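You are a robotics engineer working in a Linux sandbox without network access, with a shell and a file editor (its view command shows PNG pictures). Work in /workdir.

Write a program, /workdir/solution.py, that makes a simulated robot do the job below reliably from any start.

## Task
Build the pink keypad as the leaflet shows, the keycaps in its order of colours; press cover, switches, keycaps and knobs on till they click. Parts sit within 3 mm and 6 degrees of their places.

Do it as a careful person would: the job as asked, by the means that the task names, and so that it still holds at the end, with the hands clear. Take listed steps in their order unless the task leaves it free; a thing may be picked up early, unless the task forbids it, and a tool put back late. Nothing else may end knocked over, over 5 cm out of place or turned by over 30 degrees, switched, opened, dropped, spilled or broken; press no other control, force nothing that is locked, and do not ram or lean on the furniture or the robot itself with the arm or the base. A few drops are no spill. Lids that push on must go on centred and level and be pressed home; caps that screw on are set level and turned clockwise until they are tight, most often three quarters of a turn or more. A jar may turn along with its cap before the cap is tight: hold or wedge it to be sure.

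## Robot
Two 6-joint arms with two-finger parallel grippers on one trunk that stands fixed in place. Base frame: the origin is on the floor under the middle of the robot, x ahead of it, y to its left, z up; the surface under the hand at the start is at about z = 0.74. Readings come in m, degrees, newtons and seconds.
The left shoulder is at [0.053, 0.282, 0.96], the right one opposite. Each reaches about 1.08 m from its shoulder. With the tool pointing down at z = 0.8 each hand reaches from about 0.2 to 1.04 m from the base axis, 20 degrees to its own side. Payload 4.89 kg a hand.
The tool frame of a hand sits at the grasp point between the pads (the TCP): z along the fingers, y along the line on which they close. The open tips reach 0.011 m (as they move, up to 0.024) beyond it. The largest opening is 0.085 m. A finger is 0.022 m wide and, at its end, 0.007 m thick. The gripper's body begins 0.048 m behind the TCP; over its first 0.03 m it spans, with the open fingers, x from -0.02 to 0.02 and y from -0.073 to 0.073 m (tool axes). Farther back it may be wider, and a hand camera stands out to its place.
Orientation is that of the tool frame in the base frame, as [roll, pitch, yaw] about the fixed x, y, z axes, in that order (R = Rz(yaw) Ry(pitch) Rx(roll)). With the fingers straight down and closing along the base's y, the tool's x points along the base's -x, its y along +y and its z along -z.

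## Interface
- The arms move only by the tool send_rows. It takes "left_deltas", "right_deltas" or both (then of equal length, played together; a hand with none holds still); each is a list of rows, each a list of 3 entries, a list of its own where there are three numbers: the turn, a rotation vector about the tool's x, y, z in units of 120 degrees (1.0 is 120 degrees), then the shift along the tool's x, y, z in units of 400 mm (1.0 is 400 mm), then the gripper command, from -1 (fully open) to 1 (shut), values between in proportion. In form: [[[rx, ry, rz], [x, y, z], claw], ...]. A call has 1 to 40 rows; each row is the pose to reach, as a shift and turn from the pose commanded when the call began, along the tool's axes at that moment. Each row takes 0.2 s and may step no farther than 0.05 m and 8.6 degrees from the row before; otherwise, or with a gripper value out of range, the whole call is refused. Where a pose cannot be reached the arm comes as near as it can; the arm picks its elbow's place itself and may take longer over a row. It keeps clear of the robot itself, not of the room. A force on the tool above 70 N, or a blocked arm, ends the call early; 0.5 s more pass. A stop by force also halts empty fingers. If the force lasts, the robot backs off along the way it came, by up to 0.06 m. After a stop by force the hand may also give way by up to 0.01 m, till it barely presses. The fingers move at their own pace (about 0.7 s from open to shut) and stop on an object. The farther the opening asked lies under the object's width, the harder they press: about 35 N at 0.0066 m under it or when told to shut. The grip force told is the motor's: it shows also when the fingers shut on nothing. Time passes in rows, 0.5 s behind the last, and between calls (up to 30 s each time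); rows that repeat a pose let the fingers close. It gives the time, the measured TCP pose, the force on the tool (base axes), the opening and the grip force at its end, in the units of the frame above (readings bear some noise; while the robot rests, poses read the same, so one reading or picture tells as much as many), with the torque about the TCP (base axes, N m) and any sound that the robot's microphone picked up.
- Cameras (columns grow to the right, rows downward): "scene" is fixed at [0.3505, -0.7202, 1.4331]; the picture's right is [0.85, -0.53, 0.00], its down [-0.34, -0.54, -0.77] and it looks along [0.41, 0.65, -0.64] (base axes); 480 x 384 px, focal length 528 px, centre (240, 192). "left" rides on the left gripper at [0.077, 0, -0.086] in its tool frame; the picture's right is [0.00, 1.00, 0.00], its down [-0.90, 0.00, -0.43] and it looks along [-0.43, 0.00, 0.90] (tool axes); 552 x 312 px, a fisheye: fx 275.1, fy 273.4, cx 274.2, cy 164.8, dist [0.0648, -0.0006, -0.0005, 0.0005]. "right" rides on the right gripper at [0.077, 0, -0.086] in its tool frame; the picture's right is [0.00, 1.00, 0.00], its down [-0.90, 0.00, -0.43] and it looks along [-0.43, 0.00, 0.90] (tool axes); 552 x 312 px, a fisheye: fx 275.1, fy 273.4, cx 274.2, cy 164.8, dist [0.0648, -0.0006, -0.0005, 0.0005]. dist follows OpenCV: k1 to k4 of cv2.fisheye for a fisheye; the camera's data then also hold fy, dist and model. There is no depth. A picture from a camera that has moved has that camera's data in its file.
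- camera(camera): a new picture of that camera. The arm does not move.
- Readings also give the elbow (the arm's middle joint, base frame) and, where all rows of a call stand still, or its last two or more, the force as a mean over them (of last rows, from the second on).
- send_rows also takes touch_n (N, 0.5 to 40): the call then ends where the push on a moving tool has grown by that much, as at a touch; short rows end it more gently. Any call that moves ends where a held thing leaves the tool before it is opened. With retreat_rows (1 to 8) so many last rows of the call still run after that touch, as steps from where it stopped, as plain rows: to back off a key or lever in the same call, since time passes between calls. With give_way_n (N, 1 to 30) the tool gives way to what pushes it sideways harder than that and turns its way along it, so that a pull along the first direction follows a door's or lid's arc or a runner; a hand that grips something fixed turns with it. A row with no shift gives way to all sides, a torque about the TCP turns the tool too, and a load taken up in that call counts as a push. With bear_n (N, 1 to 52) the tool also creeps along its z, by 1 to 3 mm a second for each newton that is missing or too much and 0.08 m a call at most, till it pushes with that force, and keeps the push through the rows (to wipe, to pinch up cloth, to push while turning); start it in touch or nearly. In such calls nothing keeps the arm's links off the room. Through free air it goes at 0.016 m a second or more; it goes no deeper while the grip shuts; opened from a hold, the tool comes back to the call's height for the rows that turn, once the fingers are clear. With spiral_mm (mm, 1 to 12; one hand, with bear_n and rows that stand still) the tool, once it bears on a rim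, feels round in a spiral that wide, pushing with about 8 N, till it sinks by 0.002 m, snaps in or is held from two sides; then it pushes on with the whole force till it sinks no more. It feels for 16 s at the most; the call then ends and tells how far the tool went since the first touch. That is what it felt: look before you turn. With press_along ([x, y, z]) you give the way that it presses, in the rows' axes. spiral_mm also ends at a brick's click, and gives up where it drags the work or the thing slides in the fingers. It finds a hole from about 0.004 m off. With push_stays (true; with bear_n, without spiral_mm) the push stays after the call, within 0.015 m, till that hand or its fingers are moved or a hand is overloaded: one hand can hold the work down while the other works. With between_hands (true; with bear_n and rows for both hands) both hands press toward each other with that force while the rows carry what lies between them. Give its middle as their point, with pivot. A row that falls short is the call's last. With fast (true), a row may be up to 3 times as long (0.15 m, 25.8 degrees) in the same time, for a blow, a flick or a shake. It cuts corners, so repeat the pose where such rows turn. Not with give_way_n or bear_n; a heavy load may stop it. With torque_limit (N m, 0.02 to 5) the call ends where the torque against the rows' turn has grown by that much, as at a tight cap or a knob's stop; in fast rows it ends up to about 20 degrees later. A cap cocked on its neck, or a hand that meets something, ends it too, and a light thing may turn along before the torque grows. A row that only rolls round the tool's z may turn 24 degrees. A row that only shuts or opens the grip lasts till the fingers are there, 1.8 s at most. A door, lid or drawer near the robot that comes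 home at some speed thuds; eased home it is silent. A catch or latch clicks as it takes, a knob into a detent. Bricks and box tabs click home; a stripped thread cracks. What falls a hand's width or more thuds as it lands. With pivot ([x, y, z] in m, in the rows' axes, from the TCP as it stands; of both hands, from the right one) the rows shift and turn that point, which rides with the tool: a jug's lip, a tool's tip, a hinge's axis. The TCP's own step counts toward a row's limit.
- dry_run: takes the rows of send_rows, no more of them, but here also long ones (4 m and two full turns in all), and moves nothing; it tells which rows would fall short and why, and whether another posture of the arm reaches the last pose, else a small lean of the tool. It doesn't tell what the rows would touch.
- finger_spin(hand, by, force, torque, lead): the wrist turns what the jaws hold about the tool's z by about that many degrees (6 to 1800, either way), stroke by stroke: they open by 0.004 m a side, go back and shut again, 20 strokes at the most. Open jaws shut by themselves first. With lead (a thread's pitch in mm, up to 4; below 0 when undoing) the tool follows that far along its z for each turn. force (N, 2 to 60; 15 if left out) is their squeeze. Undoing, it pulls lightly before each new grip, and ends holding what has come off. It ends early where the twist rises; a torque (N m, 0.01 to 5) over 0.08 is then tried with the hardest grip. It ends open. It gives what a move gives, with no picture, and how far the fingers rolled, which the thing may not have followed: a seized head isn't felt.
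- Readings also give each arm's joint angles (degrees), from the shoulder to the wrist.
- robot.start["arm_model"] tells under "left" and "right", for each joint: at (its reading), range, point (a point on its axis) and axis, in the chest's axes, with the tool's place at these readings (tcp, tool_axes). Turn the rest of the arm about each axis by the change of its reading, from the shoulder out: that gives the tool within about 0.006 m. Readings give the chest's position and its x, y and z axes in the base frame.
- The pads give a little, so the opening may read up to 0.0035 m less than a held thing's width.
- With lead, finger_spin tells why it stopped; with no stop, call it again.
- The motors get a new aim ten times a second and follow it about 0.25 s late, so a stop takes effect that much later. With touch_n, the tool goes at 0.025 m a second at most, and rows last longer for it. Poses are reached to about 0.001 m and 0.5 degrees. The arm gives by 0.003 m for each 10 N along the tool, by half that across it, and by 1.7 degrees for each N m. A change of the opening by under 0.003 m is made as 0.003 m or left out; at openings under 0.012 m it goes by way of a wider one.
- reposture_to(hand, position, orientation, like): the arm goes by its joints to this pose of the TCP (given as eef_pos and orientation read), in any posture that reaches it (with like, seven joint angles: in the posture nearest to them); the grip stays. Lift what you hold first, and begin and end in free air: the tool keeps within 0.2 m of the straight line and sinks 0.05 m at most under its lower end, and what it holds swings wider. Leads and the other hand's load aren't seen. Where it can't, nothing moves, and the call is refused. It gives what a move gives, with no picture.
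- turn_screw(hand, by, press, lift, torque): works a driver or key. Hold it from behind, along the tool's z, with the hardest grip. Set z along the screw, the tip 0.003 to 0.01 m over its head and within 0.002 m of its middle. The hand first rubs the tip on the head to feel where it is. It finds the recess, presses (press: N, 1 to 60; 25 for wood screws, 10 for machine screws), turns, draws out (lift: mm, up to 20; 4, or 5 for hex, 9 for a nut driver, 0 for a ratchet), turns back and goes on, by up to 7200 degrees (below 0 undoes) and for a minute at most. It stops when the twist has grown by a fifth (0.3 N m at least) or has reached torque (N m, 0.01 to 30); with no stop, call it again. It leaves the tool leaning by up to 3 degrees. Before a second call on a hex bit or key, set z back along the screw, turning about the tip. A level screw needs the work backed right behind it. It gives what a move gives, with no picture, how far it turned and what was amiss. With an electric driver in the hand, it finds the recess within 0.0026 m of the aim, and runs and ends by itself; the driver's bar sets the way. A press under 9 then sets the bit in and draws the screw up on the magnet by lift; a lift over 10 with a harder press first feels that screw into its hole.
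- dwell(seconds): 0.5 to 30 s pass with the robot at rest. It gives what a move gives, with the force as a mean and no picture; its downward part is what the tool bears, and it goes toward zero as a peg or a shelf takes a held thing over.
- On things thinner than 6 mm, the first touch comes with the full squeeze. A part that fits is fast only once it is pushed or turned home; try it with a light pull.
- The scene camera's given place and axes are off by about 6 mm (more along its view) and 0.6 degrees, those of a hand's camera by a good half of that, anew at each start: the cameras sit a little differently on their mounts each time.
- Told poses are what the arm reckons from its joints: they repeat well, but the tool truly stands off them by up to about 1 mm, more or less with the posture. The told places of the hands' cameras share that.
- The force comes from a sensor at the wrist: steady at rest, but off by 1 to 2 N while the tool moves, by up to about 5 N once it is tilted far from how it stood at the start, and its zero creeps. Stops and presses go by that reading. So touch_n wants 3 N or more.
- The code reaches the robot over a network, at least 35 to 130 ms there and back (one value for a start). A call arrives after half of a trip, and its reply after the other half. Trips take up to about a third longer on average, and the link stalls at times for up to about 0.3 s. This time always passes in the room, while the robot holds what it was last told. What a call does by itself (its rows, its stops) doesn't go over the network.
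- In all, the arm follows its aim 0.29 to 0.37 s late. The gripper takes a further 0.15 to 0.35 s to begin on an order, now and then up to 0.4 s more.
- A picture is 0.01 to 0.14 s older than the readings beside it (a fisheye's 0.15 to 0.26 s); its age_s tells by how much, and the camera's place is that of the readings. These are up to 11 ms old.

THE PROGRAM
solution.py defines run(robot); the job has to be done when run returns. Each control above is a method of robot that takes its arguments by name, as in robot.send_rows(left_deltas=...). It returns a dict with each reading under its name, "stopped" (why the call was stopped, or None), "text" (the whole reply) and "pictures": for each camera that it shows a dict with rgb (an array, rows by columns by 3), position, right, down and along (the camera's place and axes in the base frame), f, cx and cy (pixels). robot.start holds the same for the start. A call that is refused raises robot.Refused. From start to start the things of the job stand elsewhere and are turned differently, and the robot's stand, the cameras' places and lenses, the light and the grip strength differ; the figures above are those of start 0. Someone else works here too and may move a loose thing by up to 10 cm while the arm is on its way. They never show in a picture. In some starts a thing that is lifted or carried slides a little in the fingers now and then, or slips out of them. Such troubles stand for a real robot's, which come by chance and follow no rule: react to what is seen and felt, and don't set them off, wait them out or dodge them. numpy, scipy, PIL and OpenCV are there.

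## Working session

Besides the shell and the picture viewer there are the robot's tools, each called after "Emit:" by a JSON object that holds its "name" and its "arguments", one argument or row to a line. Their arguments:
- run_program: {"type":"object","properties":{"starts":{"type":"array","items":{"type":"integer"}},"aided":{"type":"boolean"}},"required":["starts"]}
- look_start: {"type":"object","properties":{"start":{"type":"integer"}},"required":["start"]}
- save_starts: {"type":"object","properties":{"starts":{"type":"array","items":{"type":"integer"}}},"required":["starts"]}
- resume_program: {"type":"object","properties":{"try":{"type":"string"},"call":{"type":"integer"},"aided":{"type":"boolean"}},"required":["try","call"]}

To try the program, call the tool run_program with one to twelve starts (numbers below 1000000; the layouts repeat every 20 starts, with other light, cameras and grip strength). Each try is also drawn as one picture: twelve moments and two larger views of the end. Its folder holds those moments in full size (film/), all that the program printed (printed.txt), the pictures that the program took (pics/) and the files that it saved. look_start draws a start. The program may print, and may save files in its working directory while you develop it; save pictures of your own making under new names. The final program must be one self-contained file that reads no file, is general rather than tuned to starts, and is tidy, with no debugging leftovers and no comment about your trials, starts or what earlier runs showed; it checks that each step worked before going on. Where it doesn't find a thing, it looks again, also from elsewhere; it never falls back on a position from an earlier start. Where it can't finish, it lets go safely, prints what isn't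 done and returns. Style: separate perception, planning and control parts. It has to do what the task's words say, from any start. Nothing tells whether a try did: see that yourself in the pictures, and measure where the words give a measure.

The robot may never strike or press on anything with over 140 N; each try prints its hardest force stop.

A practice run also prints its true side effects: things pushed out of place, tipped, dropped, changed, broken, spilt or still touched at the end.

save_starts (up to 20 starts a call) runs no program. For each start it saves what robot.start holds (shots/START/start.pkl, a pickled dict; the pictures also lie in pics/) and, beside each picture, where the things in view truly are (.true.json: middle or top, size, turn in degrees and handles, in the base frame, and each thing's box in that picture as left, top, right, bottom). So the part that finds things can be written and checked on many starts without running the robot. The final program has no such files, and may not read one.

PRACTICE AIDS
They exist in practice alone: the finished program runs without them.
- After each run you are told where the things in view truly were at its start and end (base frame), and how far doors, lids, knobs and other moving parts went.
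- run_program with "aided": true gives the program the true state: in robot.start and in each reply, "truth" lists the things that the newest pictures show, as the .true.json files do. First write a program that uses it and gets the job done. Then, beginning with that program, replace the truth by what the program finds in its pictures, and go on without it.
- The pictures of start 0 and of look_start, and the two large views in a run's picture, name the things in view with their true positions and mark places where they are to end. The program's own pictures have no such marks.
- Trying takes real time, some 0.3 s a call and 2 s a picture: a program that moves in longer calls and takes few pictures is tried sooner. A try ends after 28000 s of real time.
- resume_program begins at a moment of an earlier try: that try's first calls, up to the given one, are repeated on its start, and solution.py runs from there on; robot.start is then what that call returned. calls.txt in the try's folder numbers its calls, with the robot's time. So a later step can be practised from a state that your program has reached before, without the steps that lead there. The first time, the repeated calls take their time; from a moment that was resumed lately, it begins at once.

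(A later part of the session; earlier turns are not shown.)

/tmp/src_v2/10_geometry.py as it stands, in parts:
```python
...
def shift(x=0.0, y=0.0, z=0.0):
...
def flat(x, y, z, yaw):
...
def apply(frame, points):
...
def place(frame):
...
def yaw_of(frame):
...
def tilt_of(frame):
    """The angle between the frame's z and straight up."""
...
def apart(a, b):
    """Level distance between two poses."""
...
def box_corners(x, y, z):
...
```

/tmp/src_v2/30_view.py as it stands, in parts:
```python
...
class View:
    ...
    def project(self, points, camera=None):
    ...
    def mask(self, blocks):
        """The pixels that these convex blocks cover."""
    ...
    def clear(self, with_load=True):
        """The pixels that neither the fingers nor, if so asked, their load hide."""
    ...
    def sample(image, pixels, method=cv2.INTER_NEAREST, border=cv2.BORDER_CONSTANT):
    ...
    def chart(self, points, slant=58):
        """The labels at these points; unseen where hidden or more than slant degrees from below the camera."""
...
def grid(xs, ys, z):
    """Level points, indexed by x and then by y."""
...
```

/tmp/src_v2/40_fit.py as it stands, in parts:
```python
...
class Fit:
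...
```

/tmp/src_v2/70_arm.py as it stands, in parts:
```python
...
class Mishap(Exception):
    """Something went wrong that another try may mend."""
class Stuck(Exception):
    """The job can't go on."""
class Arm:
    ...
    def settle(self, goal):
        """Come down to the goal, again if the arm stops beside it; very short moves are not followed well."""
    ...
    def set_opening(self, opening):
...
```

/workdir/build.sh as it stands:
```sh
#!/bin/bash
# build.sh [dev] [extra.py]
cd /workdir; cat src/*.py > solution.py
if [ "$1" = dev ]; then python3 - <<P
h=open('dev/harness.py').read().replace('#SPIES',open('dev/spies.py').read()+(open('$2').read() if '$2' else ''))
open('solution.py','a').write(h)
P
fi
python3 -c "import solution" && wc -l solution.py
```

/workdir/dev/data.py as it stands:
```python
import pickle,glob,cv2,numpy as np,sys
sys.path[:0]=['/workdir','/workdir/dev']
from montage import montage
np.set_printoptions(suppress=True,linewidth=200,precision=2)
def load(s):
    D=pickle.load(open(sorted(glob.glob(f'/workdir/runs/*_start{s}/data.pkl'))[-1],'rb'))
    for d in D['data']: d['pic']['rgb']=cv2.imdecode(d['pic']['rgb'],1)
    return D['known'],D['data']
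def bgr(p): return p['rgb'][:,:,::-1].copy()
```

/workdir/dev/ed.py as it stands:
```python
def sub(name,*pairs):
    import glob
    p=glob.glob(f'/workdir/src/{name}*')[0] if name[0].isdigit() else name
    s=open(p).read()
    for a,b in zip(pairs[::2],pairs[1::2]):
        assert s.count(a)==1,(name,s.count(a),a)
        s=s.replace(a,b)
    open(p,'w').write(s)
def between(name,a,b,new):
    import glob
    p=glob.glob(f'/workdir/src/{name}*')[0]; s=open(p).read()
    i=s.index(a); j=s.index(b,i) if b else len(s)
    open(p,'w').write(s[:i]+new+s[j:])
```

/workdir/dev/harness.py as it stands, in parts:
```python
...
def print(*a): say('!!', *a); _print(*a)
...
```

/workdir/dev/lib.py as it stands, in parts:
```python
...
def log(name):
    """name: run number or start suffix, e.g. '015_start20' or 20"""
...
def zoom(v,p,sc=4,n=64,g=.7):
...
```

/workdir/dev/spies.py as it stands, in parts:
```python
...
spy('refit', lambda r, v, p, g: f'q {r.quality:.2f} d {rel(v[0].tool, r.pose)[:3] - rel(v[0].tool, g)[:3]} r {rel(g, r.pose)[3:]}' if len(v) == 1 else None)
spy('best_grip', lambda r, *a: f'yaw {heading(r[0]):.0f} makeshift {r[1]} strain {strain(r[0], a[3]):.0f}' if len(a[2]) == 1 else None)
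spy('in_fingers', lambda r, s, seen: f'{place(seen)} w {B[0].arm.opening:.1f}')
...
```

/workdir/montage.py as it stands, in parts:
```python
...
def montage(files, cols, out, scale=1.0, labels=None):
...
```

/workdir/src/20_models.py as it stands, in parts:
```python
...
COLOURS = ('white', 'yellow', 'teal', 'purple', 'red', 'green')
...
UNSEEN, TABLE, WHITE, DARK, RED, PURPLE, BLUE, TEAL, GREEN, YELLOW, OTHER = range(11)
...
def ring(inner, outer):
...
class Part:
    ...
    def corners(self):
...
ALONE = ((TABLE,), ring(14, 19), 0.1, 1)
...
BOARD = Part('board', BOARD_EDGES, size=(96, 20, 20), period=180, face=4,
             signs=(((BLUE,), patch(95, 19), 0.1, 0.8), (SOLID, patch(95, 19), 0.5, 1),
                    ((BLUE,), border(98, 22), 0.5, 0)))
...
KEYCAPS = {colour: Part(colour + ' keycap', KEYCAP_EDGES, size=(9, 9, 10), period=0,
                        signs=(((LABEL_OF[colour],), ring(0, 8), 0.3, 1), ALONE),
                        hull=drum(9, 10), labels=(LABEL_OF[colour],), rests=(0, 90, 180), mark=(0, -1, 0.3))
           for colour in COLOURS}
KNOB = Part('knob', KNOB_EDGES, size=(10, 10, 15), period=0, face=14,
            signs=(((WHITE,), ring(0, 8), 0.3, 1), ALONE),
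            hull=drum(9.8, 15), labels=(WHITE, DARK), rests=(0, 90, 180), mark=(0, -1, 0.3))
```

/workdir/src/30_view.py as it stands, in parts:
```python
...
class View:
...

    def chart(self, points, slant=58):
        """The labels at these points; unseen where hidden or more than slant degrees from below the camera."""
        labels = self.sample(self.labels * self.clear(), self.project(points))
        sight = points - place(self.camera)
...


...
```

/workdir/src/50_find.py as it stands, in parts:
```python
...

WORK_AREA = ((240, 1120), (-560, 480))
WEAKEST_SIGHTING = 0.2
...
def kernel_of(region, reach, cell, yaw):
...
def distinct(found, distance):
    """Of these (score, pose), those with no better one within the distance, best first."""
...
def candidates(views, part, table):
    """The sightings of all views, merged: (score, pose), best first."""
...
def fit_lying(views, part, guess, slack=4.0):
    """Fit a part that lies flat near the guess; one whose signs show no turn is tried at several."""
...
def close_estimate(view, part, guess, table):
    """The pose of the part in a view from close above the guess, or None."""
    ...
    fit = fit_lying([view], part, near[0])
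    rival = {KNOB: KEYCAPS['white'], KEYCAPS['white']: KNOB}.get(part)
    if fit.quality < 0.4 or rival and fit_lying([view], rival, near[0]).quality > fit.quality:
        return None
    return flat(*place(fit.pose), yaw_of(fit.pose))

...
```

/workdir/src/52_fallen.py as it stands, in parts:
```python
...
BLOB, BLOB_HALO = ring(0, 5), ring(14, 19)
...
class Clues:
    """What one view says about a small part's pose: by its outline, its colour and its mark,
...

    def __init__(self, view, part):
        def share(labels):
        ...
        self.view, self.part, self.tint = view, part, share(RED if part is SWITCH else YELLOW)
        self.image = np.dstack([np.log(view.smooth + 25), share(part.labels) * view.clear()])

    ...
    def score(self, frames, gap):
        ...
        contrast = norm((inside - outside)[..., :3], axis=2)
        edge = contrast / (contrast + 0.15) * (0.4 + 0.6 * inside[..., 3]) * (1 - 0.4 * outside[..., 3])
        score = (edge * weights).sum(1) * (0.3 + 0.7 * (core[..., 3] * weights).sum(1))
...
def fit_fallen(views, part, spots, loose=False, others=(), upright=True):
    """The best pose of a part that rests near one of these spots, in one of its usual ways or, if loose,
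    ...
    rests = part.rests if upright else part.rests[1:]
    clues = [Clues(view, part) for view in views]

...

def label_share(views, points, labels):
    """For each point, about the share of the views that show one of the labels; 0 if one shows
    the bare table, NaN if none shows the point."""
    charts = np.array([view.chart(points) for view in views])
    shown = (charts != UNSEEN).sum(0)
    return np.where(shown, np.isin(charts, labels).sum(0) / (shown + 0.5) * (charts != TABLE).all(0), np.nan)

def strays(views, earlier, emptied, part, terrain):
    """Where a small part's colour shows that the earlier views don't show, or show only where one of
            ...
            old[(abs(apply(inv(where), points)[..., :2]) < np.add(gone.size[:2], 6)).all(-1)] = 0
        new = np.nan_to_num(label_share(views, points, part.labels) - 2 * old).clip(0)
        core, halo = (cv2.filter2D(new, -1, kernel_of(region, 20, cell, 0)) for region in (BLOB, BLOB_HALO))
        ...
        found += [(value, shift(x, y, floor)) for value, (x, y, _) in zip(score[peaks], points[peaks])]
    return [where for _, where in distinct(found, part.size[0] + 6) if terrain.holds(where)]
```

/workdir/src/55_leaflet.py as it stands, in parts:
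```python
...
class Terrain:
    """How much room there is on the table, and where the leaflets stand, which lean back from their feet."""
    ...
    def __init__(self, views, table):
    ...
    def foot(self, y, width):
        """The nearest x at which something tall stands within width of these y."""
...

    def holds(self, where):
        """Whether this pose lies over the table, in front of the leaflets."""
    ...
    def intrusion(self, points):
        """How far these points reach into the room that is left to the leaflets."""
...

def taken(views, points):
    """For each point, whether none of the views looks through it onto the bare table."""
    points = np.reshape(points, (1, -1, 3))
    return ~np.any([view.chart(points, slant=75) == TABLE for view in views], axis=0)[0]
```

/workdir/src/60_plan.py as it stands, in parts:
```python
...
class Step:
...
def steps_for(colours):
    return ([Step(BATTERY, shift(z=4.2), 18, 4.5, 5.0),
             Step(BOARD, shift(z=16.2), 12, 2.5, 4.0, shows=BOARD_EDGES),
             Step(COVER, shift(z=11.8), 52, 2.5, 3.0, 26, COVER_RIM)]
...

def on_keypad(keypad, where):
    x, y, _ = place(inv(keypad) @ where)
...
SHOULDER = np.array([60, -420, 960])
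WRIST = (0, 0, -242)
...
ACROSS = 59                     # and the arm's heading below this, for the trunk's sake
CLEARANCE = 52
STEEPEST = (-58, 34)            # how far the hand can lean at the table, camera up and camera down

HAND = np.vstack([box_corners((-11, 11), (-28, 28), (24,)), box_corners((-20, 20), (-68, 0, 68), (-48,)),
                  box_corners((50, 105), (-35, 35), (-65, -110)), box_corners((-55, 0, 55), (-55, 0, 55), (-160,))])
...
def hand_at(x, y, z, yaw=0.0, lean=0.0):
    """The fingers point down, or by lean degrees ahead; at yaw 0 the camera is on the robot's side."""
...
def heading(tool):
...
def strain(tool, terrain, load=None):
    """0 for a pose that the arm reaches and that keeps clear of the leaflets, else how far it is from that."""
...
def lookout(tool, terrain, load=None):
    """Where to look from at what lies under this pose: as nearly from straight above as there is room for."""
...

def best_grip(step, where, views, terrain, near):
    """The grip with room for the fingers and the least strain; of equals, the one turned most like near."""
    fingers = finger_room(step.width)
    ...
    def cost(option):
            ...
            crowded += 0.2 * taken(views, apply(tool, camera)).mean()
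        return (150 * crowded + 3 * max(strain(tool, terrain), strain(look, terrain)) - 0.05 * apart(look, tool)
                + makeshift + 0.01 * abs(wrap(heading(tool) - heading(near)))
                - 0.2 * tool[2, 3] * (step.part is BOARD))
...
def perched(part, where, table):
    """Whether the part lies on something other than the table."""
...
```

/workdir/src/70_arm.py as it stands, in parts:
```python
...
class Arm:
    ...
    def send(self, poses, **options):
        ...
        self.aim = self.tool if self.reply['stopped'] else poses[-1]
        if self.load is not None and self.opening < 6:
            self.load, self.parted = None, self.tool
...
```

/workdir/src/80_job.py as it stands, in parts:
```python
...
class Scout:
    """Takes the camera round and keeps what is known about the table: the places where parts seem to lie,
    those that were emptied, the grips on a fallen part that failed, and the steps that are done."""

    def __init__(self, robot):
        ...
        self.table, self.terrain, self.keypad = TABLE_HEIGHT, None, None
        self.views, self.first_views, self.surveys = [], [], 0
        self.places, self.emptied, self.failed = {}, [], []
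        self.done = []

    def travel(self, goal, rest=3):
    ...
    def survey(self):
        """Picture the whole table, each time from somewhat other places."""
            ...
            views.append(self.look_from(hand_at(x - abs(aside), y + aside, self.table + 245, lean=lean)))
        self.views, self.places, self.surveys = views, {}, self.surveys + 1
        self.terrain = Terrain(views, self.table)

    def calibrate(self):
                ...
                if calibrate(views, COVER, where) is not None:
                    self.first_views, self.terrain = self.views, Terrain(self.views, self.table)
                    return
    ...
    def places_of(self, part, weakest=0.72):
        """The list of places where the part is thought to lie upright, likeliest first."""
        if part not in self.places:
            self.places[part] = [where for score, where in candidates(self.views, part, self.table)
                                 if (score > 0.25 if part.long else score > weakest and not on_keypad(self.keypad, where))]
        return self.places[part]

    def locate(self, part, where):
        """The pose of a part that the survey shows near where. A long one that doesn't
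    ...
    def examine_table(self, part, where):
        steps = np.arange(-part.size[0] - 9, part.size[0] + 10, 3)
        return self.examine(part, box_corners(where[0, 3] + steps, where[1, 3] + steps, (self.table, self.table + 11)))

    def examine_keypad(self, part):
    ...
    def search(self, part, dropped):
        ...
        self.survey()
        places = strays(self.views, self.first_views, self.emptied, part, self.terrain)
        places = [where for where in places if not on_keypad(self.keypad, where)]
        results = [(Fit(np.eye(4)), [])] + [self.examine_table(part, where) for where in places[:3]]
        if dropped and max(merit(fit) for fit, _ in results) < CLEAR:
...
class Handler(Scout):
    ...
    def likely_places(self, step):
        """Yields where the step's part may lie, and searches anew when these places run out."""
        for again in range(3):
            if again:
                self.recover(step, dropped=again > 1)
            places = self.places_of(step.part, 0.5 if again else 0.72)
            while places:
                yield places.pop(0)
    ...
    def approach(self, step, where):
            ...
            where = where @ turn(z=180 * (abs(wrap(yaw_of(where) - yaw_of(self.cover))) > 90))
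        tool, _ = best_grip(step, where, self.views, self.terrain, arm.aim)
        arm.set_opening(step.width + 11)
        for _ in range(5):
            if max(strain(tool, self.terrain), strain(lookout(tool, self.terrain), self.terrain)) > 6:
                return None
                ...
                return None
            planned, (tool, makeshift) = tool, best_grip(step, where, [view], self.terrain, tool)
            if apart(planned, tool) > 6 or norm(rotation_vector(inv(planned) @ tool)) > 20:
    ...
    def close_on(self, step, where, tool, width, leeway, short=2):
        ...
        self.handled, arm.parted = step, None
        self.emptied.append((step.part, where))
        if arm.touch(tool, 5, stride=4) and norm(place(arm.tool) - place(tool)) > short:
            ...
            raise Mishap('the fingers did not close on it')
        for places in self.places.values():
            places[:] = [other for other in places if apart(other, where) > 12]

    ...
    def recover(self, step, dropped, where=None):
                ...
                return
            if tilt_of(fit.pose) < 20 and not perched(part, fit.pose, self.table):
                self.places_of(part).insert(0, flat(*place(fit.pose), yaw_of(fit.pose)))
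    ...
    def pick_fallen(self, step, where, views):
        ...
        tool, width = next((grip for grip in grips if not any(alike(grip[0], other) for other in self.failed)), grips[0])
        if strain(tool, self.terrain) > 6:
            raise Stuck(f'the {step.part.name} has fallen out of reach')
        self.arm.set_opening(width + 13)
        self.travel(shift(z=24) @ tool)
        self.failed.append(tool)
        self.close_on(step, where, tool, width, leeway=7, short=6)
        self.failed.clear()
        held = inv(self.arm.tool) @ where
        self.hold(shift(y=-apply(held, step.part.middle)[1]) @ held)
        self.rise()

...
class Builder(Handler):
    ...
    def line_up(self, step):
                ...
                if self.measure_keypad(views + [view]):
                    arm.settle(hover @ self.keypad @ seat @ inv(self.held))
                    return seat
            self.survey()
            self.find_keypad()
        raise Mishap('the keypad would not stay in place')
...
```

View /workdir/viz/a.png

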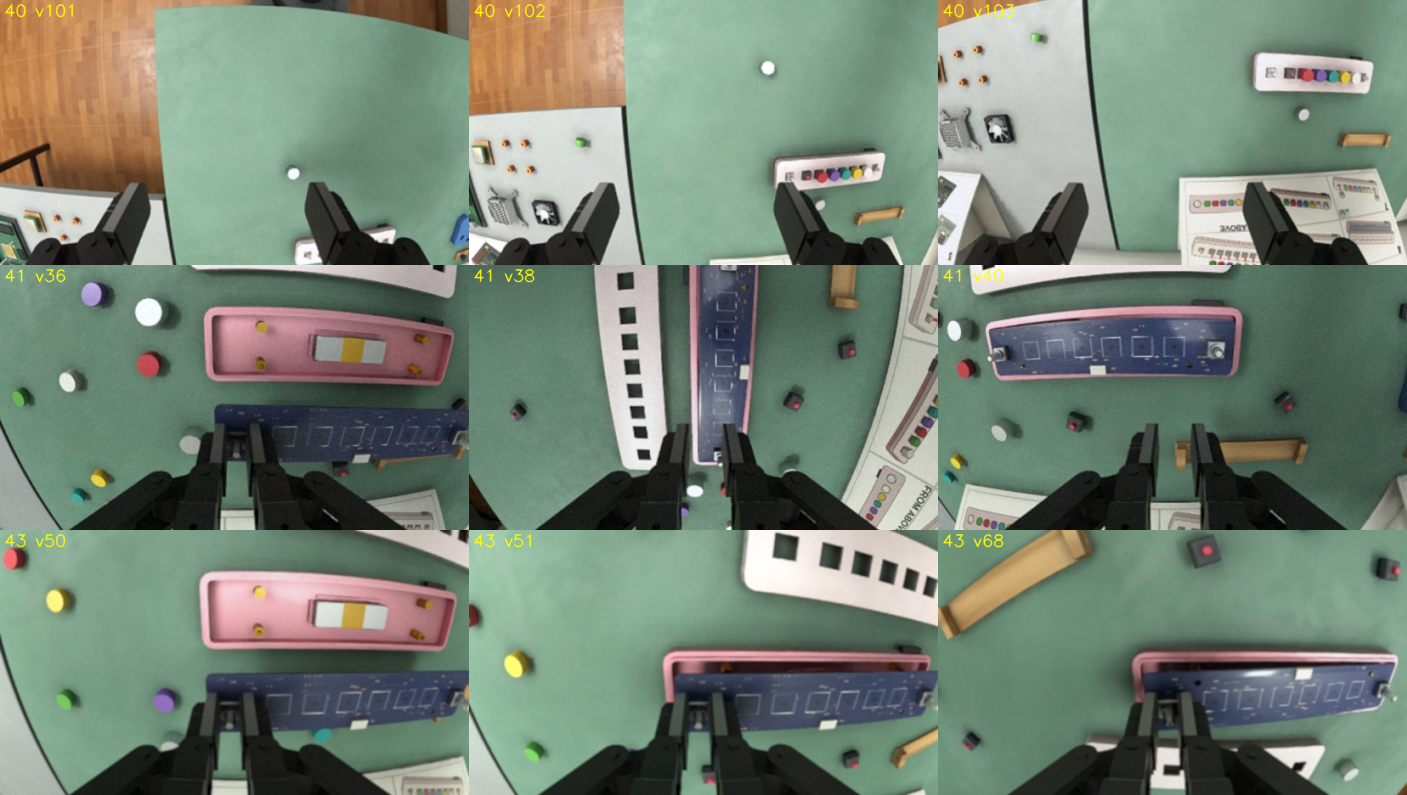

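```bash
cd /workdir; grep -E "fit_fallen T|rescue|knob \[" runs/028_start49/trace.txt | cut -c1-150 | sed -n '1,9p;$p'; grep -h "left the tool" runs/02[5-8]*/trace.txt | grep -o " w [0-9.]*" | tr '\n' ' '; cd dev; cat > z9.py <<'P'
from lib import *
ims=[];lab=[]
L,V=log('028_start49')
for f in L['fallen'][:3]+L['fallen'][3:4]:
    c=apply(f['pose'],KNOB.middle); vs=V[f['last']-f['n']:f['last']]
    print(f['last']-1,f['n'],c.round(),round(f['q'],2),fit_lying(vs,KNOB,flat(c[0],c[1],740,0)).quality)
    for v in (vs*2)[:4]: ims.append(zoom(v,c,3,80)); lab.append(f"v{f['last']-1}")
for i in range(9):
    for p in ([936,-304,755.],):
        u=V[i].project(np.array(p))
        if 0<u[0]<552 and 0<u[1]<312: ims.append(zoom(V[i],p,3,80)); lab.append(f'first {i}')
montage(ims,6,'../viz/a.png',1,lab)
print([(round(s,2),place(w).round()[:2].tolist()) for s,w in candidates(V[:9],KNOB,740)])
P
rm -f ../viz/a.png; python3 z9.py
```

```text
[752 c490 v131] fit_fallen T q0.31 t90 true? at [ 810.6  -177.86  761.  ]
[768 c499 v135] fit_fallen T q0.33 t90 true? at [ 921.82 -312.85  750.  ]
[768 c499 v135] rescue_grips w 24.5 heading 28 lean 0 righting (34, np.float64(61.1500965605391)) mid [-5.    0.   19.86]
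[820 c532 v148] fit_fallen T q0.33 t90 true? at [ 931.57 -300.91  750.  ]
[837 c541 v152] fit_fallen T q0.30 t90 true? at [ 807.83 -215.2   761.  ]
[896 c568 v164] rescue_grips w 19.6 heading 2 lean 0 righting (-58, np.float64(52.271332423410676)) mid [ 5.   -0.   20.07]
[946 c601 v177] fit_fallen T q0.32 t90 true? at [ 934.65 -302.72  750.  ]
[965 c610 v181] fit_fallen T q0.31 t90 true? at [ 808.64 -154.18  761.  ]
[1025 c637 v193] rescue_grips w 21.1 heading -66 lean 0 righting (-58, np.float64(101.41813581512594)) mid [-5.   -0.   20.02]
[1597 c951 v317] close_estimate knob [ 715.13 -355.19  739.4 ] yaw -0.0 tilt 0.0 moved 0.2 
 w 0.0  w 0.0  w 0.0  w 0.0  w 0.0  w 0.0  w 0.0  w 0.0  w 0.0  w 0.0  w 0.0  w 0.0  w 0.0  w 0.0  w 0.0  w 0.0  w 0.0 131 4 [ 811. -178.  761.] 0.31 0.28125
135 4 [ 922. -313.  750.] 0.33 0.1625
148 4 [ 932. -301.  750.] 0.33 0.25
152 4 [ 808. -215.  761.] 0.3 0.14375
[(0.99, [794.0, -339.0]), (0.97, [862.0, -128.0]), (0.93, [996.0, -351.0]), (0.71, [868.0, -384.0]), (0.71, [836.0, -408.0]), (0.64, [673.0, 372.0]), (0.6, [647.0, -297.0]), (0.51, [684.0, -52.0]), (0.51, [914.0, -315.0]), (0.5, [652.0, -250.0]), (0.5, [692.0, -243.0]), (0.49, [552.0, -80.0]), (0.47, [646.0, -54.0]), (0.44, [918.0, 91.0]), (0.41, [1088.0, -316.0]), (0.36, [709.0, 426.0]), (0.32, [645.0, -228.0]), (0.31, [667.0, -52.0]), (0.3, [814.0, 427.0]), (0.3, [692.0, -195.0]), (0.29, [688.0, -93.0]), (0.29, [914.0, -298.0]), (0.29, [910.0, -159.0]), (0.29, [690.0, -128.0]), (0.29, [692.0, -168.0]), (0.29, [652.0, -207.0]), (0.28, [646.0, -105.0]), (0.28, [640.0, -168.0]), (0.26, [540.0, -58.0]), (0.25, [672.0, -244.0]), (0.21, [656.0, -441.0])]
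```

View /workdir/viz/a.png

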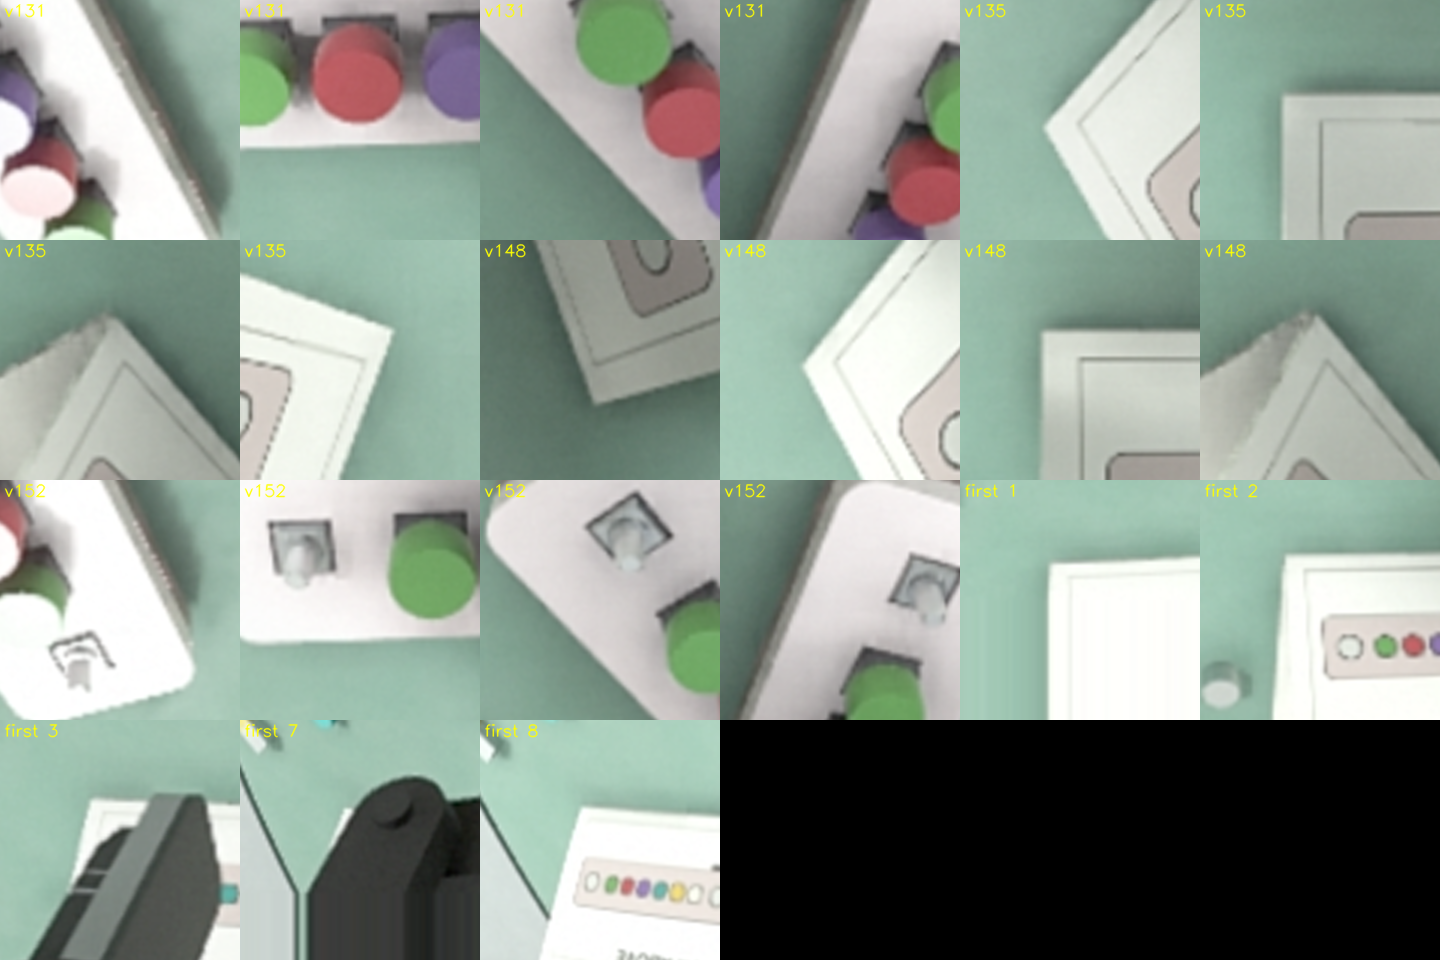

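```bash
cd /workdir; grep -E " v(31[0-7])\]" runs/028_start49/trace.txt | cut -c1-150; cd dev; cat > z9.py <<'P'
from lib import *
L,V=log('028_start49'); E=L['views']; idx=[i for i,e in enumerate(E) if 'survey' in e['tag']]
S=steps_for(COLOURS)
for k in range(0,min(len(idx),45),9):
    vs=[V[i] for i in idx[k:k+9]]; t=Terrain(vs,740); w=flat(996,-351,740,0)
    tool,m=best_grip(S[-1],w,vs,t,hand_at(700,-100,900)); lk=lookout(tool,t)
    print(idx[k],'head %.0f lean %.0f m %.0f strain %.0f %.0f reach %.0f intr %.0f'%(heading(tool),180-tilt_of(tool),m,strain(tool,t),strain(lk,t),norm(apply(tool,WRIST)-SHOULDER),t.intrusion(apply(tool,HAND))),[(int(y),int(f)) for y,f in zip(t.ys,t.feet) if -370<y<-290][::2], [(round(s,2),place(w).round()[:2].tolist()) for s,w in candidates(vs,KNOB,740)[:3]])
P
python3 z9.py
```

```text
[1549 c918 v310] close_estimate knob [ 795.4  -338.74  739.75] yaw 0.0 tilt 0.0 moved 0.9 
[1549 c918 v310] best_grip yaw 105 makeshift 0 strain 0
[1552 c921 v311] refit q 1.00 d [-0.09  0.14  0.07] r [-0.05 -0.01  0.  ]
[1554 c922 v311]    send {'touch_n': 5} z 768.1 err [-0.24  0.35  0.21] F [-0.2, 0.0, 0.9] w 30.8 
[1555 c923 v311] in_fingers [ 0.29 -0.25 28.35] w 20.0
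[1559 c926 v312] measure_keypad True [ 0.56 -0.11 -0.1  -4.84] last view q 0.86 n 102 [-0.01  0.01  0.  ]
[1562 c929 v313] measure_keypad True [-0.01 -0.44 -0.36 -0.25] last view q 0.72 n 158 [ 0.1  -0.02  0.18]
[1564 c930 v313] settle [ 0.16  0.14 -0.06  0.   -0.1   0.02]
[1567 c931 v313]    send {'touch_n': 4.0} z 796.2 err [-0.06 -0.05 -4.86] F [0.0, -0.1, 1.5] w 20.0 stop
[1567 c931 v313] touch foot 0.86 over seat
[1570 c932 v313]    send {'touch_n': 20} z 791.5 err [-0.62 -0.54 -9.3 ] F [-3.7, 0.1, 18.5] w 20.0  heard: snap
[1570 c932 v313] touch foot -3.84 over seat
[1573 c935 v313] install === knob -83 done
[1577 c937 v314] close_estimate knob [ 996.74 -351.48  740.08] yaw -0.0 tilt 0.0 moved 2.1 
[1577 c937 v314] best_grip yaw 60 makeshift 11.6 strain 0
[1580 c940 v315] refit q 1.00 d [-0.02 -0.17  0.19] r [-0.15  0.09  0.  ]
[1582 c941 v315]    send {'touch_n': 5} z 768.0 err [-0.33  0.11 -0.04] F [0.1, -0.7, 0.6] w 30.8 
[1584 c942 v315] in_fingers [ 3.69 -0.08 27.67] w 20.0
[1592 c947 v316]    send {'touch_n': 4.0} z 767.9 err [-0.76 -0.02 -5.78] F [0.4, -0.8, 1.4] w 20.0 stop
[1592 c947 v316] touch foot -26.92 over seat
[1597 c951 v317] close_estimate knob [ 715.13 -355.19  739.4 ] yaw -0.0 tilt 0.0 moved 0.2 
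[1597 c951 v317] best_grip yaw 60 makeshift 0 strain 0
0 head 75 lean 12 m 12 strain 28 12 reach 924 intr 16 [(-365, 1115), (-355, 1115), (-345, 1115), (-335, 1115), (-325, 1115), (-315, 925), (-305, 925), (-295, 925)] [(0.99, [794.0, -339.0]), (0.97, [862.0, -128.0]), (0.93, [996.0, -351.0])]
38 head 75 lean 12 m 12 strain 28 12 reach 924 intr 16 [(-365, 1115), (-355, 1115), (-345, 1115), (-335, 1115), (-325, 1115), (-315, 925), (-305, 925), (-295, 925)] [(0.98, [794.0, -339.0]), (0.96, [860.0, -128.0]), (0.93, [996.0, -350.0])]
119 head 75 lean 12 m 12 strain 28 12 reach 924 intr 16 [(-365, 1115), (-355, 1115), (-345, 1115), (-335, 1115), (-325, 1115), (-315, 925), (-305, 925), (-295, 925)] [(0.98, [794.0, -339.0]), (0.92, [996.0, -350.0]), (0.64, [675.0, 374.0])]
136 head 45 lean 12 m 12 strain 0 0 reach 900 intr 0 [(-365, 1115), (-355, 1115), (-345, 1115), (-335, 1115), (-325, 1115), (-315, 1115), (-305, 935), (-295, 935)] [(0.99, [796.0, -339.0]), (0.94, [996.0, -350.0]), (0.64, [674.0, 370.0])]
165 head 45 lean 12 m 12 strain 0 0 reach 900 intr 0 [(-365, 1115), (-355, 1115), (-345, 1115), (-335, 1115), (-325, 1115), (-315, 1115), (-305, 935), (-295, 935)] [(0.98, [796.0, -339.0]), (0.93, [997.0, -351.0]), (0.63, [675.0, 373.0])]
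```

```bash
cd /workdir/dev; cat > z9.py <<'P'
from lib import *
import os
L,V=log('028_start43')
for lo,hi in ((206,226),(272,298)): print([(round(e[0]),e[2][:6],round(e[5],1)) for e in L['events'] if lo<=e[0]<=hi])
import re
out=[]
for d in sorted(glob.glob('/workdir/runs/028*')):
    L,V=log(os.path.basename(d)); o=[]
    for l in open(d+'/trace.txt'):
        m=re.search(r'v(\d+)\] close_estimate (knob|white keycap) (NONE at )?\[(.*?)\]',l)
        if not m: continue
        v=V[int(m[1])]; p=KNOB if m[2]=='knob' else KEYCAPS['white']; w=flat(*map(float,m[4].split()),0)
        f=fit_lying([v],p,w)
        if f.quality<.4: continue
        top=v.sample(v.tones,v.project(apply(f.pose,grid(range(-5,6),range(-5,6),p.size[2]))))[...,2]
        o.append(f"{p.name[0]}{'-' if m[3] else ''} q{f.quality:.2f} m{top.mean():.2f} s{top.std():.3f}")
    print(d[-2:],' | '.join(o))
P
python3 z9.py
```

```text
[(207, 'g', 23.0), (209, 'close_', 11.9), (210, 'move', 11.9), (213, 'travel', 11.9), (214, 'travel', 11.9), (216, 'move', 11.9), (218, 'settle', 11.9), (219, 'settle', 11.9), (221, 'settle', 11.5), (222, 'settle', 6.1), (224, 'g', 6.1), (225, 'move', 6.1)]
[(273, 'g', 23.0), (275, 'close_', 11.9), (276, 'move', 11.9), (280, 'travel', 11.9), (283, 'travel', 11.9), (286, 'travel', 11.9), (287, 'travel', 11.9), (288, 'move', 11.9), (290, 'settle', 11.9), (292, 'settle', 11.9), (294, 'settle', 11.9), (295, 'settle', 11.9), (297, 'g', 6.1), (298, 'move', 6.1)]
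40 w- q0.62 m0.37 s0.019 | w- q0.50 m0.14 s0.112 | w q0.95 m0.27 s0.005
41 w q1.00 m0.21 s0.008 | k q1.00 m-0.15 s0.063 | k q1.00 m0.15 s0.046 | k q0.42 m0.18 s0.177 | k q0.40 m0.41 s0.141 | k q1.00 m0.10 s0.053
42 w- q0.67 m0.51 s0.023 | w- q0.73 m0.29 s0.039 | w q1.00 m0.50 s0.009 | w q0.94 m0.55 s0.012 | k q1.00 m0.52 s0.023 | k- q0.95 m-0.24 s0.066
43 w q1.00 m0.28 s0.005 | k q1.00 m0.10 s0.050 | k q1.00 m0.03 s0.030
44 w- q0.65 m-0.13 s0.067 | w q0.91 m0.46 s0.010 | k q0.97 m-0.08 s0.052 | k q1.00 m0.20 s0.043
45 w- q0.85 m-0.07 s0.067 | w q0.97 m0.26 s0.005 | k q1.00 m-0.05 s0.062 | k q1.00 m0.07 s0.009 | k q1.00 m0.07 s0.042
46 w q1.00 m0.44 s0.005 | k q1.00 m0.03 s0.035 | k q1.00 m0.42 s0.028
47 w- q0.54 m-0.09 s0.066 | w- q0.54 m0.02 s0.051 | w q0.91 m0.53 s0.003 | k q1.00 m-0.14 s0.059 | k q1.00 m0.03 s0.032
48 w- q0.70 m-0.04 s0.098 | w q0.94 m0.45 s0.008 | k q1.00 m-0.02 s0.073 | k q1.00 m0.47 s0.008
49 w- q0.59 m-0.18 s0.021 | w q0.89 m0.44 s0.014 | k- q1.00 m-0.19 s0.017 | k q1.00 m0.06 s0.034 | k q1.00 m0.30 s0.010 | k q1.00 m0.03 s0.045
```

```bash
cd /workdir/dev; cat > /tmp/e.py <<'P'
import sys; sys.path.insert(0,'/workdir/dev')
from ed import *
sub('20',"signs=(((WHITE,), ring(0, 8), 0.3, 1), ALONE),","signs=(((WHITE, DARK), ring(0, 8), 0.3, 1), ((RED,), ring(0, 8), 0.08, 0.02), ALONE),")
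sub('50',"""    rival = {KNOB: KEYCAPS['white'], KEYCAPS['white']: KNOB}.get(part)
    if fit.quality < 0.4 or rival and fit_lying([view], rival, near[0]).quality > fit.quality:
        return None
    return flat(*place(fit.pose), yaw_of(fit.pose))""","""    least = max(0.65, fit_lying([view], RIVALS[part], near[0]).quality) if part in RIVALS else 0.4
    return flat(*place(fit.pose), yaw_of(fit.pose)) if fit.quality >= least else None""")
open('/workdir/src/20_models.py','a').write("RIVALS = {KNOB: KEYCAPS['white'], KEYCAPS['white']: KNOB}\n")
sub('30',"    def chart(self, points, slant=58):","    def chart(self, points, slant=58, hiding=()):",
"self.sample(self.labels * self.clear(), self.project(points))","self.sample(self.labels * self.clear() * (1 - self.mask(hiding)), self.project(points))")
sub('52',"    def __init__(self, view, part):","    def __init__(self, view, part, loose):",
"        self.image = np.dstack(","        self.aloofness = 0.9 if part in RIVALS and not loose else 0.4\n        self.image = np.dstack(",
"(1 - 0.4 * outside[..., 3])","(1 - self.aloofness * outside[..., 3])",
"Clues(view, part) for","Clues(view, part, loose) for",
"def label_share(views, points, labels):","def label_share(views, points, labels, hiding=()):",
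"view.chart(points) for view in views])\n    shown","view.chart(points, hiding=hiding) for view in views])\n    shown",
"def strays(views, earlier, emptied, part, terrain):","def strays(views, earlier, emptied, part, terrain, keypad):",
"""likeliest first. The part may lie on the table or on a flat thing.\"\"\"""","""likeliest first. The part may lie on the table or on a flat thing,
    but not on the keypad, which is given as its corners.\"\"\"""",
"label_share(views, points, part.labels) - 2 * old","label_share(views, points, part.labels, [keypad]) - 2 * old",
"if terrain.holds(where)]","if terrain.holds(where, beyond=200)]")
sub('50',"WORK_AREA = ((240, 1120), (-560, 480))","WORK_AREA = ((240, 1120), (-660, 480))")
between('55',"    def holds(self","\n\ndef taken",'''    def holds(self, where, beyond=0):
        """Whether this pose lies over the table's mat, or at most so far beyond it, and clear of the leaflets."""
        x, y, _ = place(where)
        return cv2.pointPolygonTest(self.outline, (x, y), True) > -beyond and x < self.foot(y, 5) + 10

    def intrusion(self, points):
        """How far these points reach into a margin round the leaflets, from the front or from the side."""
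        x, y, z = np.reshape(points, (-1, 3)).T
        reach = np.where(z < self.table + 300, x + 12 - (z - self.table) / self.SLOPE, 0)
        depths = [min(most, (reach - self.foot(y, width)).max()) for width, most in ((0, np.inf), (5, 10), (10, 5))]
        return max(0.0, *depths)
''')
sub('60',"Step(BOARD, shift(z=16.2), 12, 2.5,","Step(BOARD, shift(z=16.2), 12, 1.8,",
"CLEARANCE = 52\n","CLEARANCE = 52\nBEARABLE = 10                   # the most strain at which a grip is still tried\n",
"def best_grip(step, where, views, terrain, near):\n    \"\"\"The grip with room for the fingers and the least strain; of equals, the one turned most like near.\"\"\"",
"def best_grip(step, where, views, terrain, keypad, near):\n    \"\"\"The grip with room for the fingers and the least strain, here and for a long part also at its seat;\n    of equals, the one turned most like near.\"\"\"",
"        return (150 * crowded + 3 * max(strain(tool, terrain), strain(look, terrain)) - 0.05 * apart(look, tool)\n",
"        poses = [tool, look] + [keypad @ step.seat @ inv(where) @ tool] * step.part.long\n        return (150 * crowded + 3 * max(strain(each, terrain) for each in poses) - 0.05 * apart(look, tool)\n",
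"def on_keypad(keypad, where):","""def keypad_block(keypad, done):
    \"\"\"The corners of the keypad as it stands once these steps are done.\"\"\"
    return apply(keypad, box_corners((-106, 106), (-28, 28), (0, 14 if len(done) < 2 else 28)))


def on_keypad(keypad, where):""")
sub('70',"self.opening < 6:","self.opening < 2.5:")
sub('80',"self.views, self.terrain, arm.aim)","self.views, self.terrain, self.keypad, arm.aim)",
"[view], self.terrain, tool)","[view], self.terrain, self.keypad, tool)",
"self.terrain)) > 6:","self.terrain)) > BEARABLE:",
"""        places = strays(self.views, self.first_views, self.emptied, part, self.terrain)
        places = [where for where in places if not on_keypad(self.keypad, where)]
""","""        places = strays(self.views, self.first_views, self.emptied, part, self.terrain,
                        keypad_block(self.keypad, self.done))
""",
"""        if strain(tool, self.terrain) > 6:
            raise Stuck(f'the {step.part.name} has fallen out of reach')
        self.arm.set_opening(width + 13)
        self.travel(shift(z=24) @ tool)
        self.failed.append(tool)
""","""        self.failed.append(tool)
        if strain(tool, self.terrain) > BEARABLE:
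            raise Mishap('it seems to lie out of reach')
        self.arm.set_opening(width + 13)
        self.travel(shift(z=24) @ tool)
""",
"if tilt_of(fit.pose) < 20 and not perched(part, fit.pose, self.table):","if tilt_of(fit.pose) < 20 and self.terrain.holds(fit.pose) and not perched(part, fit.pose, self.table):",
"""        for again in range(3):
            if again:
                self.recover(step, dropped=again > 1)
            places = self.places_of(step.part, 0.5 if again else 0.72)
""","""        for again in range(4):
            if again == 1:
                self.survey()
            elif again:
                self.recover(step, dropped=again > 2)
            places = self.places_of(step.part, 0.5 if again > 1 else 0.72)
""",
"        self.places, self.emptied, self.failed = {}, [], []\n","        self.places, self.emptied, self.just_emptied, self.failed = {}, [], [], []\n",
"        self.views, self.places, self.surveys = views, {}, self.surveys + 1\n","        self.views, self.places, self.just_emptied, self.surveys = views, {}, [], self.surveys + 1\n",
"""            self.places[part] = [where for score, where in candidates(self.views, part, self.table)
                                 if (score > 0.25 if part.long else score > weakest and not on_keypad(self.keypad, where))]
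""","""            self.places[part] = [
                where for score, where in candidates(self.views, part, self.table)
                if (score > 0.25 if part.long else score > weakest and not on_keypad(self.keypad, where))
                and all(apart(where, other) > 12 for other in self.just_emptied)]
""",
"        for places in self.places.values():\n","        self.just_emptied.append(where)\n        for places in self.places.values():\n",
"""                    arm.settle(hover @ self.keypad @ seat @ inv(self.held))
                    return seat""","""                    arm.settle(hover @ self.keypad @ seat @ inv(self.held))
                    if abs(arm.opening - step.width) > 2.5:
                        raise Mishap('it has slid in the fingers')
                    return seat""")
P
python3 /tmp/e.py; sed -i "s/makeshift {r\[1\]} strain {strain(r\[0\], a\[3\]):.0f}/makeshift {r[1]} strain {strain(r[0], a[3]):.0f}/" spies.py; cd ..; ./build.sh dev; cd dev; cat > z9.py <<'P'
from lib import *
S=steps_for(COLOURS)
L,V=log('028_start49'); E=L['views']; K=E[118]['keypad']
vs=V[:9]; t=Terrain(vs,740); w=flat(996,-351,740,0)
tool,m=best_grip(S[-1],w,vs,t,K,hand_at(700,-100,900)); print(heading(tool),m,strain(tool,t),strain(lookout(tool,t),t))
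print(close_estimate(V[117],KNOB,flat(795,-338,740,0),740) is not None)
for k in (119,136,165): print([place(w)[:2].round().tolist() for w in strays(V[k:k+9],V[:9],[],KNOB,Terrain(V[k:k+9],740),keypad_block(K,S[:15]))])
print([round(fit_fallen(V[f['last']-f['n']:f['last']],KNOB,f['spots']).quality,2) for f in L['fallen'][:4]])
L,V=log('028_start42'); K=L['views'][128]['keypad']; print(close_estimate(V[127],KNOB,flat(767,-162,740,0),740) is not None)
print([place(w)[:2].round().tolist() for w in strays(V[129:138],V[:9],[],KNOB,Terrain(V[129:138],740),keypad_block(K,S[:15]))])
print([(round(s,2),place(w).round()[:2].tolist()) for s,w in candidates(V[:9],KNOB,740)[:8]])
L,V=log('028_start40'); K=L['views'][100]['keypad']
print([place(w)[:2].round().tolist() for w in strays(V[101:110],V[:9],[],KEYCAPS['green'],Terrain(V[101:110],740),keypad_block(K,S[:15]))])
L,V=log('027_start24')
print([(round(f['q'],2),round(fit_fallen(V[f['last']-f['n']:f['last']],KNOB,f['spots']).quality,2)) for f in L['fallen'] if f['part']=='knob' and not f['loose']][:12])
P
python3 z9.py
```

```text
1864 solution.py
45.00000000000001 11.6 10 0
True
[[286.0, 354.0], [334.0, 352.0], [910.0, 344.0], [914.0, -322.0], [298.0, 40.0], [280.0, 26.0], [296.0, 102.0], [300.0, 80.0], [290.0, 120.0], [338.0, 194.0], [270.0, 198.0], [338.0, 20.0], [290.0, -46.0], [376.0, -484.0], [796.0, 408.0], [314.0, 196.0], [300.0, -336.0], [284.0, -172.0], [298.0, -80.0], [300.0, -96.0]]
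[[926.0, 108.0]]
[[934.0, 108.0], [1118.0, 134.0], [300.0, 80.0], [296.0, 96.0], [904.0, 358.0], [302.0, -290.0], [376.0, -438.0], [280.0, 170.0], [286.0, 358.0], [338.0, 350.0], [340.0, 320.0], [278.0, 38.0], [296.0, 318.0], [290.0, 334.0], [296.0, -118.0], [306.0, 156.0], [276.0, 10.0], [298.0, -78.0]]
[np.float64(0.21), np.float64(0.24), np.float64(0.23), np.float64(0.18)]
True
[[964.0, -226.0], [240.0, 298.0], [1008.0, -230.0], [900.0, 218.0], [284.0, 264.0], [276.0, 42.0], [906.0, 240.0], [284.0, 116.0], [294.0, 94.0], [292.0, 44.0], [258.0, 468.0], [290.0, 380.0], [288.0, 60.0], [384.0, -476.0], [290.0, -50.0], [252.0, 256.0], [290.0, -96.0], [294.0, -328.0], [292.0, -296.0], [282.0, -168.0], [286.0, -210.0], [850.0, 36.0], [294.0, 238.0], [286.0, -10.0]]
[(1.0, [648.0, 120.0]), (0.99, [767.0, -163.0]), (0.93, [979.0, -304.0]), (0.72, [806.0, -268.0]), (0.71, [764.0, -268.0]), (0.66, [622.0, 414.0]), (0.51, [531.0, 98.0]), (0.51, [847.0, 436.0])]
[[656.0, -510.0]]
[(np.float64(0.38), np.float64(0.16)), (np.float64(0.73), np.float64(0.65)), (np.float64(0.34), np.float64(0.31)), (np.float64(0.4), np.float64(0.36)), (np.float64(0.32), np.float64(0.29)), (np.float64(0.45), np.float64(0.41)), (np.float64(0.73), np.float64(0.63)), (np.float64(0.57), np.float64(0.47)), (np.float64(0.61), np.float64(0.57)), (np.float64(0.37), np.float64(0.34)), (np.float64(0.57), np.float64(0.47)), (np.float64(0.43), np.float64(0.39))]
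```

```bash
cd /workdir/dev; cat > /tmp/e.py <<'P'
import sys; sys.path.insert(0,'/workdir/dev')
from ed import *
sub('52',"    def __init__(self, view, part, loose):","    def __init__(self, view, part):",
"        self.aloofness = 0.9 if part in RIVALS and not loose else 0.4\n","",
"(1 - self.aloofness * outside[..., 3])","(1 - 0.4 * outside[..., 3])",
"Clues(view, part, loose) for","Clues(view, part) for")
between('52','def label_share',None,'''def label_share(views, points, labels, hiding=(), veto=True):
    """For each point, about the share of the views that show one of the labels; NaN if none
    shows the point and, with veto, 0 if one shows the bare table."""
    charts = np.array([view.chart(points, hiding=hiding) for view in views])
    shown = (charts != UNSEEN).sum(0)
    share = np.isin(charts, labels).sum(0) / (shown + 0.5) * ((charts != TABLE).all(0) | (not veto))
    return np.where(shown, share, np.nan)


@dataclass
class Past:
    """The first views of the table, and the (part, pose) of all that was taken from it since."""
    views: list
    emptied: list = field(default_factory=list)

    def share(self, points, labels, veto=True):
        """The share of those views that show one of the labels at each point, on something that is still there."""
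        share = np.nan_to_num(label_share(self.views, points, labels, veto=veto), nan=1)
        for gone, where in self.emptied:
            share[(abs(apply(inv(where), points)[..., :2]) < np.add(gone.size[:2], 8)).all(-1)] = 0
        return share

    def explains(self, part, where):
        """Whether what looks like a white part at this pose was there all along."""
        middle = apply(where, part.middle).reshape(1, 1, 3)
        return part in RIVALS and self.share(middle, part.labels, veto=False).item() > 0.5


def strays(views, past, part, terrain, keypad):
    """Where a small part's colour shows anew, likeliest first. The part may lie on the table, on a flat
    thing or, if it isn't grey, beside the mat; the keypad, given as its corners, is left out."""
    cell, found = 2, []
    for floor in (terrain.table, terrain.table + 11):
        points = grid(*(np.arange(low, high, cell) for low, high in WORK_AREA), floor + 6)
        old = cv2.dilate(past.share(points, part.labels), np.ones((3, 3)))
        new = np.nan_to_num(label_share(views, points, part.labels, [keypad]) - 2 * old).clip(0)
        core, halo = (cv2.filter2D(new, -1, kernel_of(region, 20, cell, 0)) for region in (BLOB, BLOB_HALO))
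        score = core - halo
        peaks = (score > 0.2) & (score == cv2.dilate(score, np.ones((13, 13))))
        found += [(value, shift(x, y, floor)) for value, (x, y, _) in zip(score[peaks], points[peaks])]
    beyond = 0 if {WHITE, DARK} & set(part.labels) else 250
    places = [where for _, where in distinct(found, part.size[0] + 6)
              if terrain.holds(where, beyond) and not past.explains(part, where)]
    return sorted(places, key=lambda where: not terrain.holds(where))
''')
sub('80',"        self.views, self.first_views, self.surveys = [], [], 0\n        self.places, self.emptied, self.just_emptied, self.failed = {}, [], [], []\n",
"        self.views, self.past, self.surveys = [], None, 0\n        self.places, self.just_emptied, self.failed = {}, [], []\n",
"self.first_views, self.terrain = self.views, Terrain","self.past, self.terrain = Past(self.views), Terrain",
"""strays(self.views, self.first_views, self.emptied, part, self.terrain,
                        keypad_block(self.keypad, self.done))""","strays(self.views, self.past, part, self.terrain, keypad_block(self.keypad, self.done))",
"self.emptied.append((step.part, where))","self.past.emptied.append((step.part, where))",
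"""        return self.examine(part, box_corners(where[0, 3] + steps, where[1, 3] + steps, (self.table, self.table + 11)))
""","""        spots = box_corners(where[0, 3] + steps, where[1, 3] + steps, (self.table, self.table + 11))
        fit, views = self.examine(part, spots)
        mistaken = on_keypad(self.keypad, fit.pose @ shift(*part.middle)) or self.past.explains(part, fit.pose)
        return Fit(fit.pose) if mistaken else fit, views
""",
"those that were emptied, the grips","those emptied since the last survey, the grips")
P
python3 /tmp/e.py; cd ..; ./build.sh dev; cd dev; cat > z9.py <<'P'
from lib import *
S=steps_for(COLOURS)
L,V=log('028_start49'); E=L['views']; K=E[118]['keypad']; P=Past(V[:9])
for k in (119,136,165): print([place(w)[:2].round().tolist() for w in strays(V[k:k+9],P,KNOB,Terrain(V[k:k+9],740),keypad_block(K,S[:15]))])
print([(round(f['q'],2),P.explains(KNOB,f['pose']),on_keypad(K,f['pose']@shift(*KNOB.middle))) for f in L['fallen'] if not f['loose']])
L,V=log('028_start42'); K=L['views'][128]['keypad']; P=Past(V[:9])
print([place(w)[:2].round().tolist() for w in strays(V[129:138],P,KNOB,Terrain(V[129:138],740),keypad_block(K,S[:15]))])
print([(round(f['q'],2),P.explains(KNOB,f['pose']),place(f['pose']).round()) for f in L['fallen'] if f['part']=='knob'])
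L,V=log('028_start40'); K=L['views'][100]['keypad']; P=Past(V[:9])
for c in COLOURS: print(c,[place(w)[:2].round().tolist() for w in strays(V[101:110],P,KEYCAPS[c],Terrain(V[101:110],740),keypad_block(K,S[:15]))])
L,V=log('028_start41'); K=L['views'][128]['keypad']; P=Past(V[:9])
print([place(w)[:2].round().tolist() for w in strays(V[129:138],P,KNOB,Terrain(V[129:138],740),keypad_block(K,S[:15]))])
print([(round(f['q'],2),P.explains(KNOB,f['pose']),place(f['pose']).round()) for f in L['fallen'] if f['part']=='knob'])
P
python3 z9.py | sed 's/np.float64//g; s/np\.//g'
```

```text
1885 solution.py
[[910.0, 344.0], [796.0, 408.0]]
[[926.0, 108.0]]
[[934.0, 108.0], [904.0, 358.0]]
[((0.31), True, True_), ((0.33), True, False_), ((0.33), True, False_), ((0.3), False, True_), ((0.32), True, False_), ((0.31), True, True_), ((0.34), True, False_), ((0.37), False, True_), ((0.33), True, False_), ((0.36), False, True_), ((0.35), True, True_), ((0.31), True, True_), ((0.3), True, False_), ((0.26), True, False_)]
[[1008.0, -230.0], [900.0, 218.0], [906.0, 240.0], [850.0, 36.0]]
[((0.28), True, array([862., -16., 750.])), ((0.37), True, array([855., 125., 750.]))]
white [[1084.0, -344.0], [1080.0, -366.0]]
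yellow []
teal []
purple []
red []
green [[656.0, -510.0]]
[[620.0, -302.0], [808.0, 350.0]]
[((0.73), False, array([ 617., -304.,  740.])), ((0.37), True, array([837., 103., 750.]))]
```

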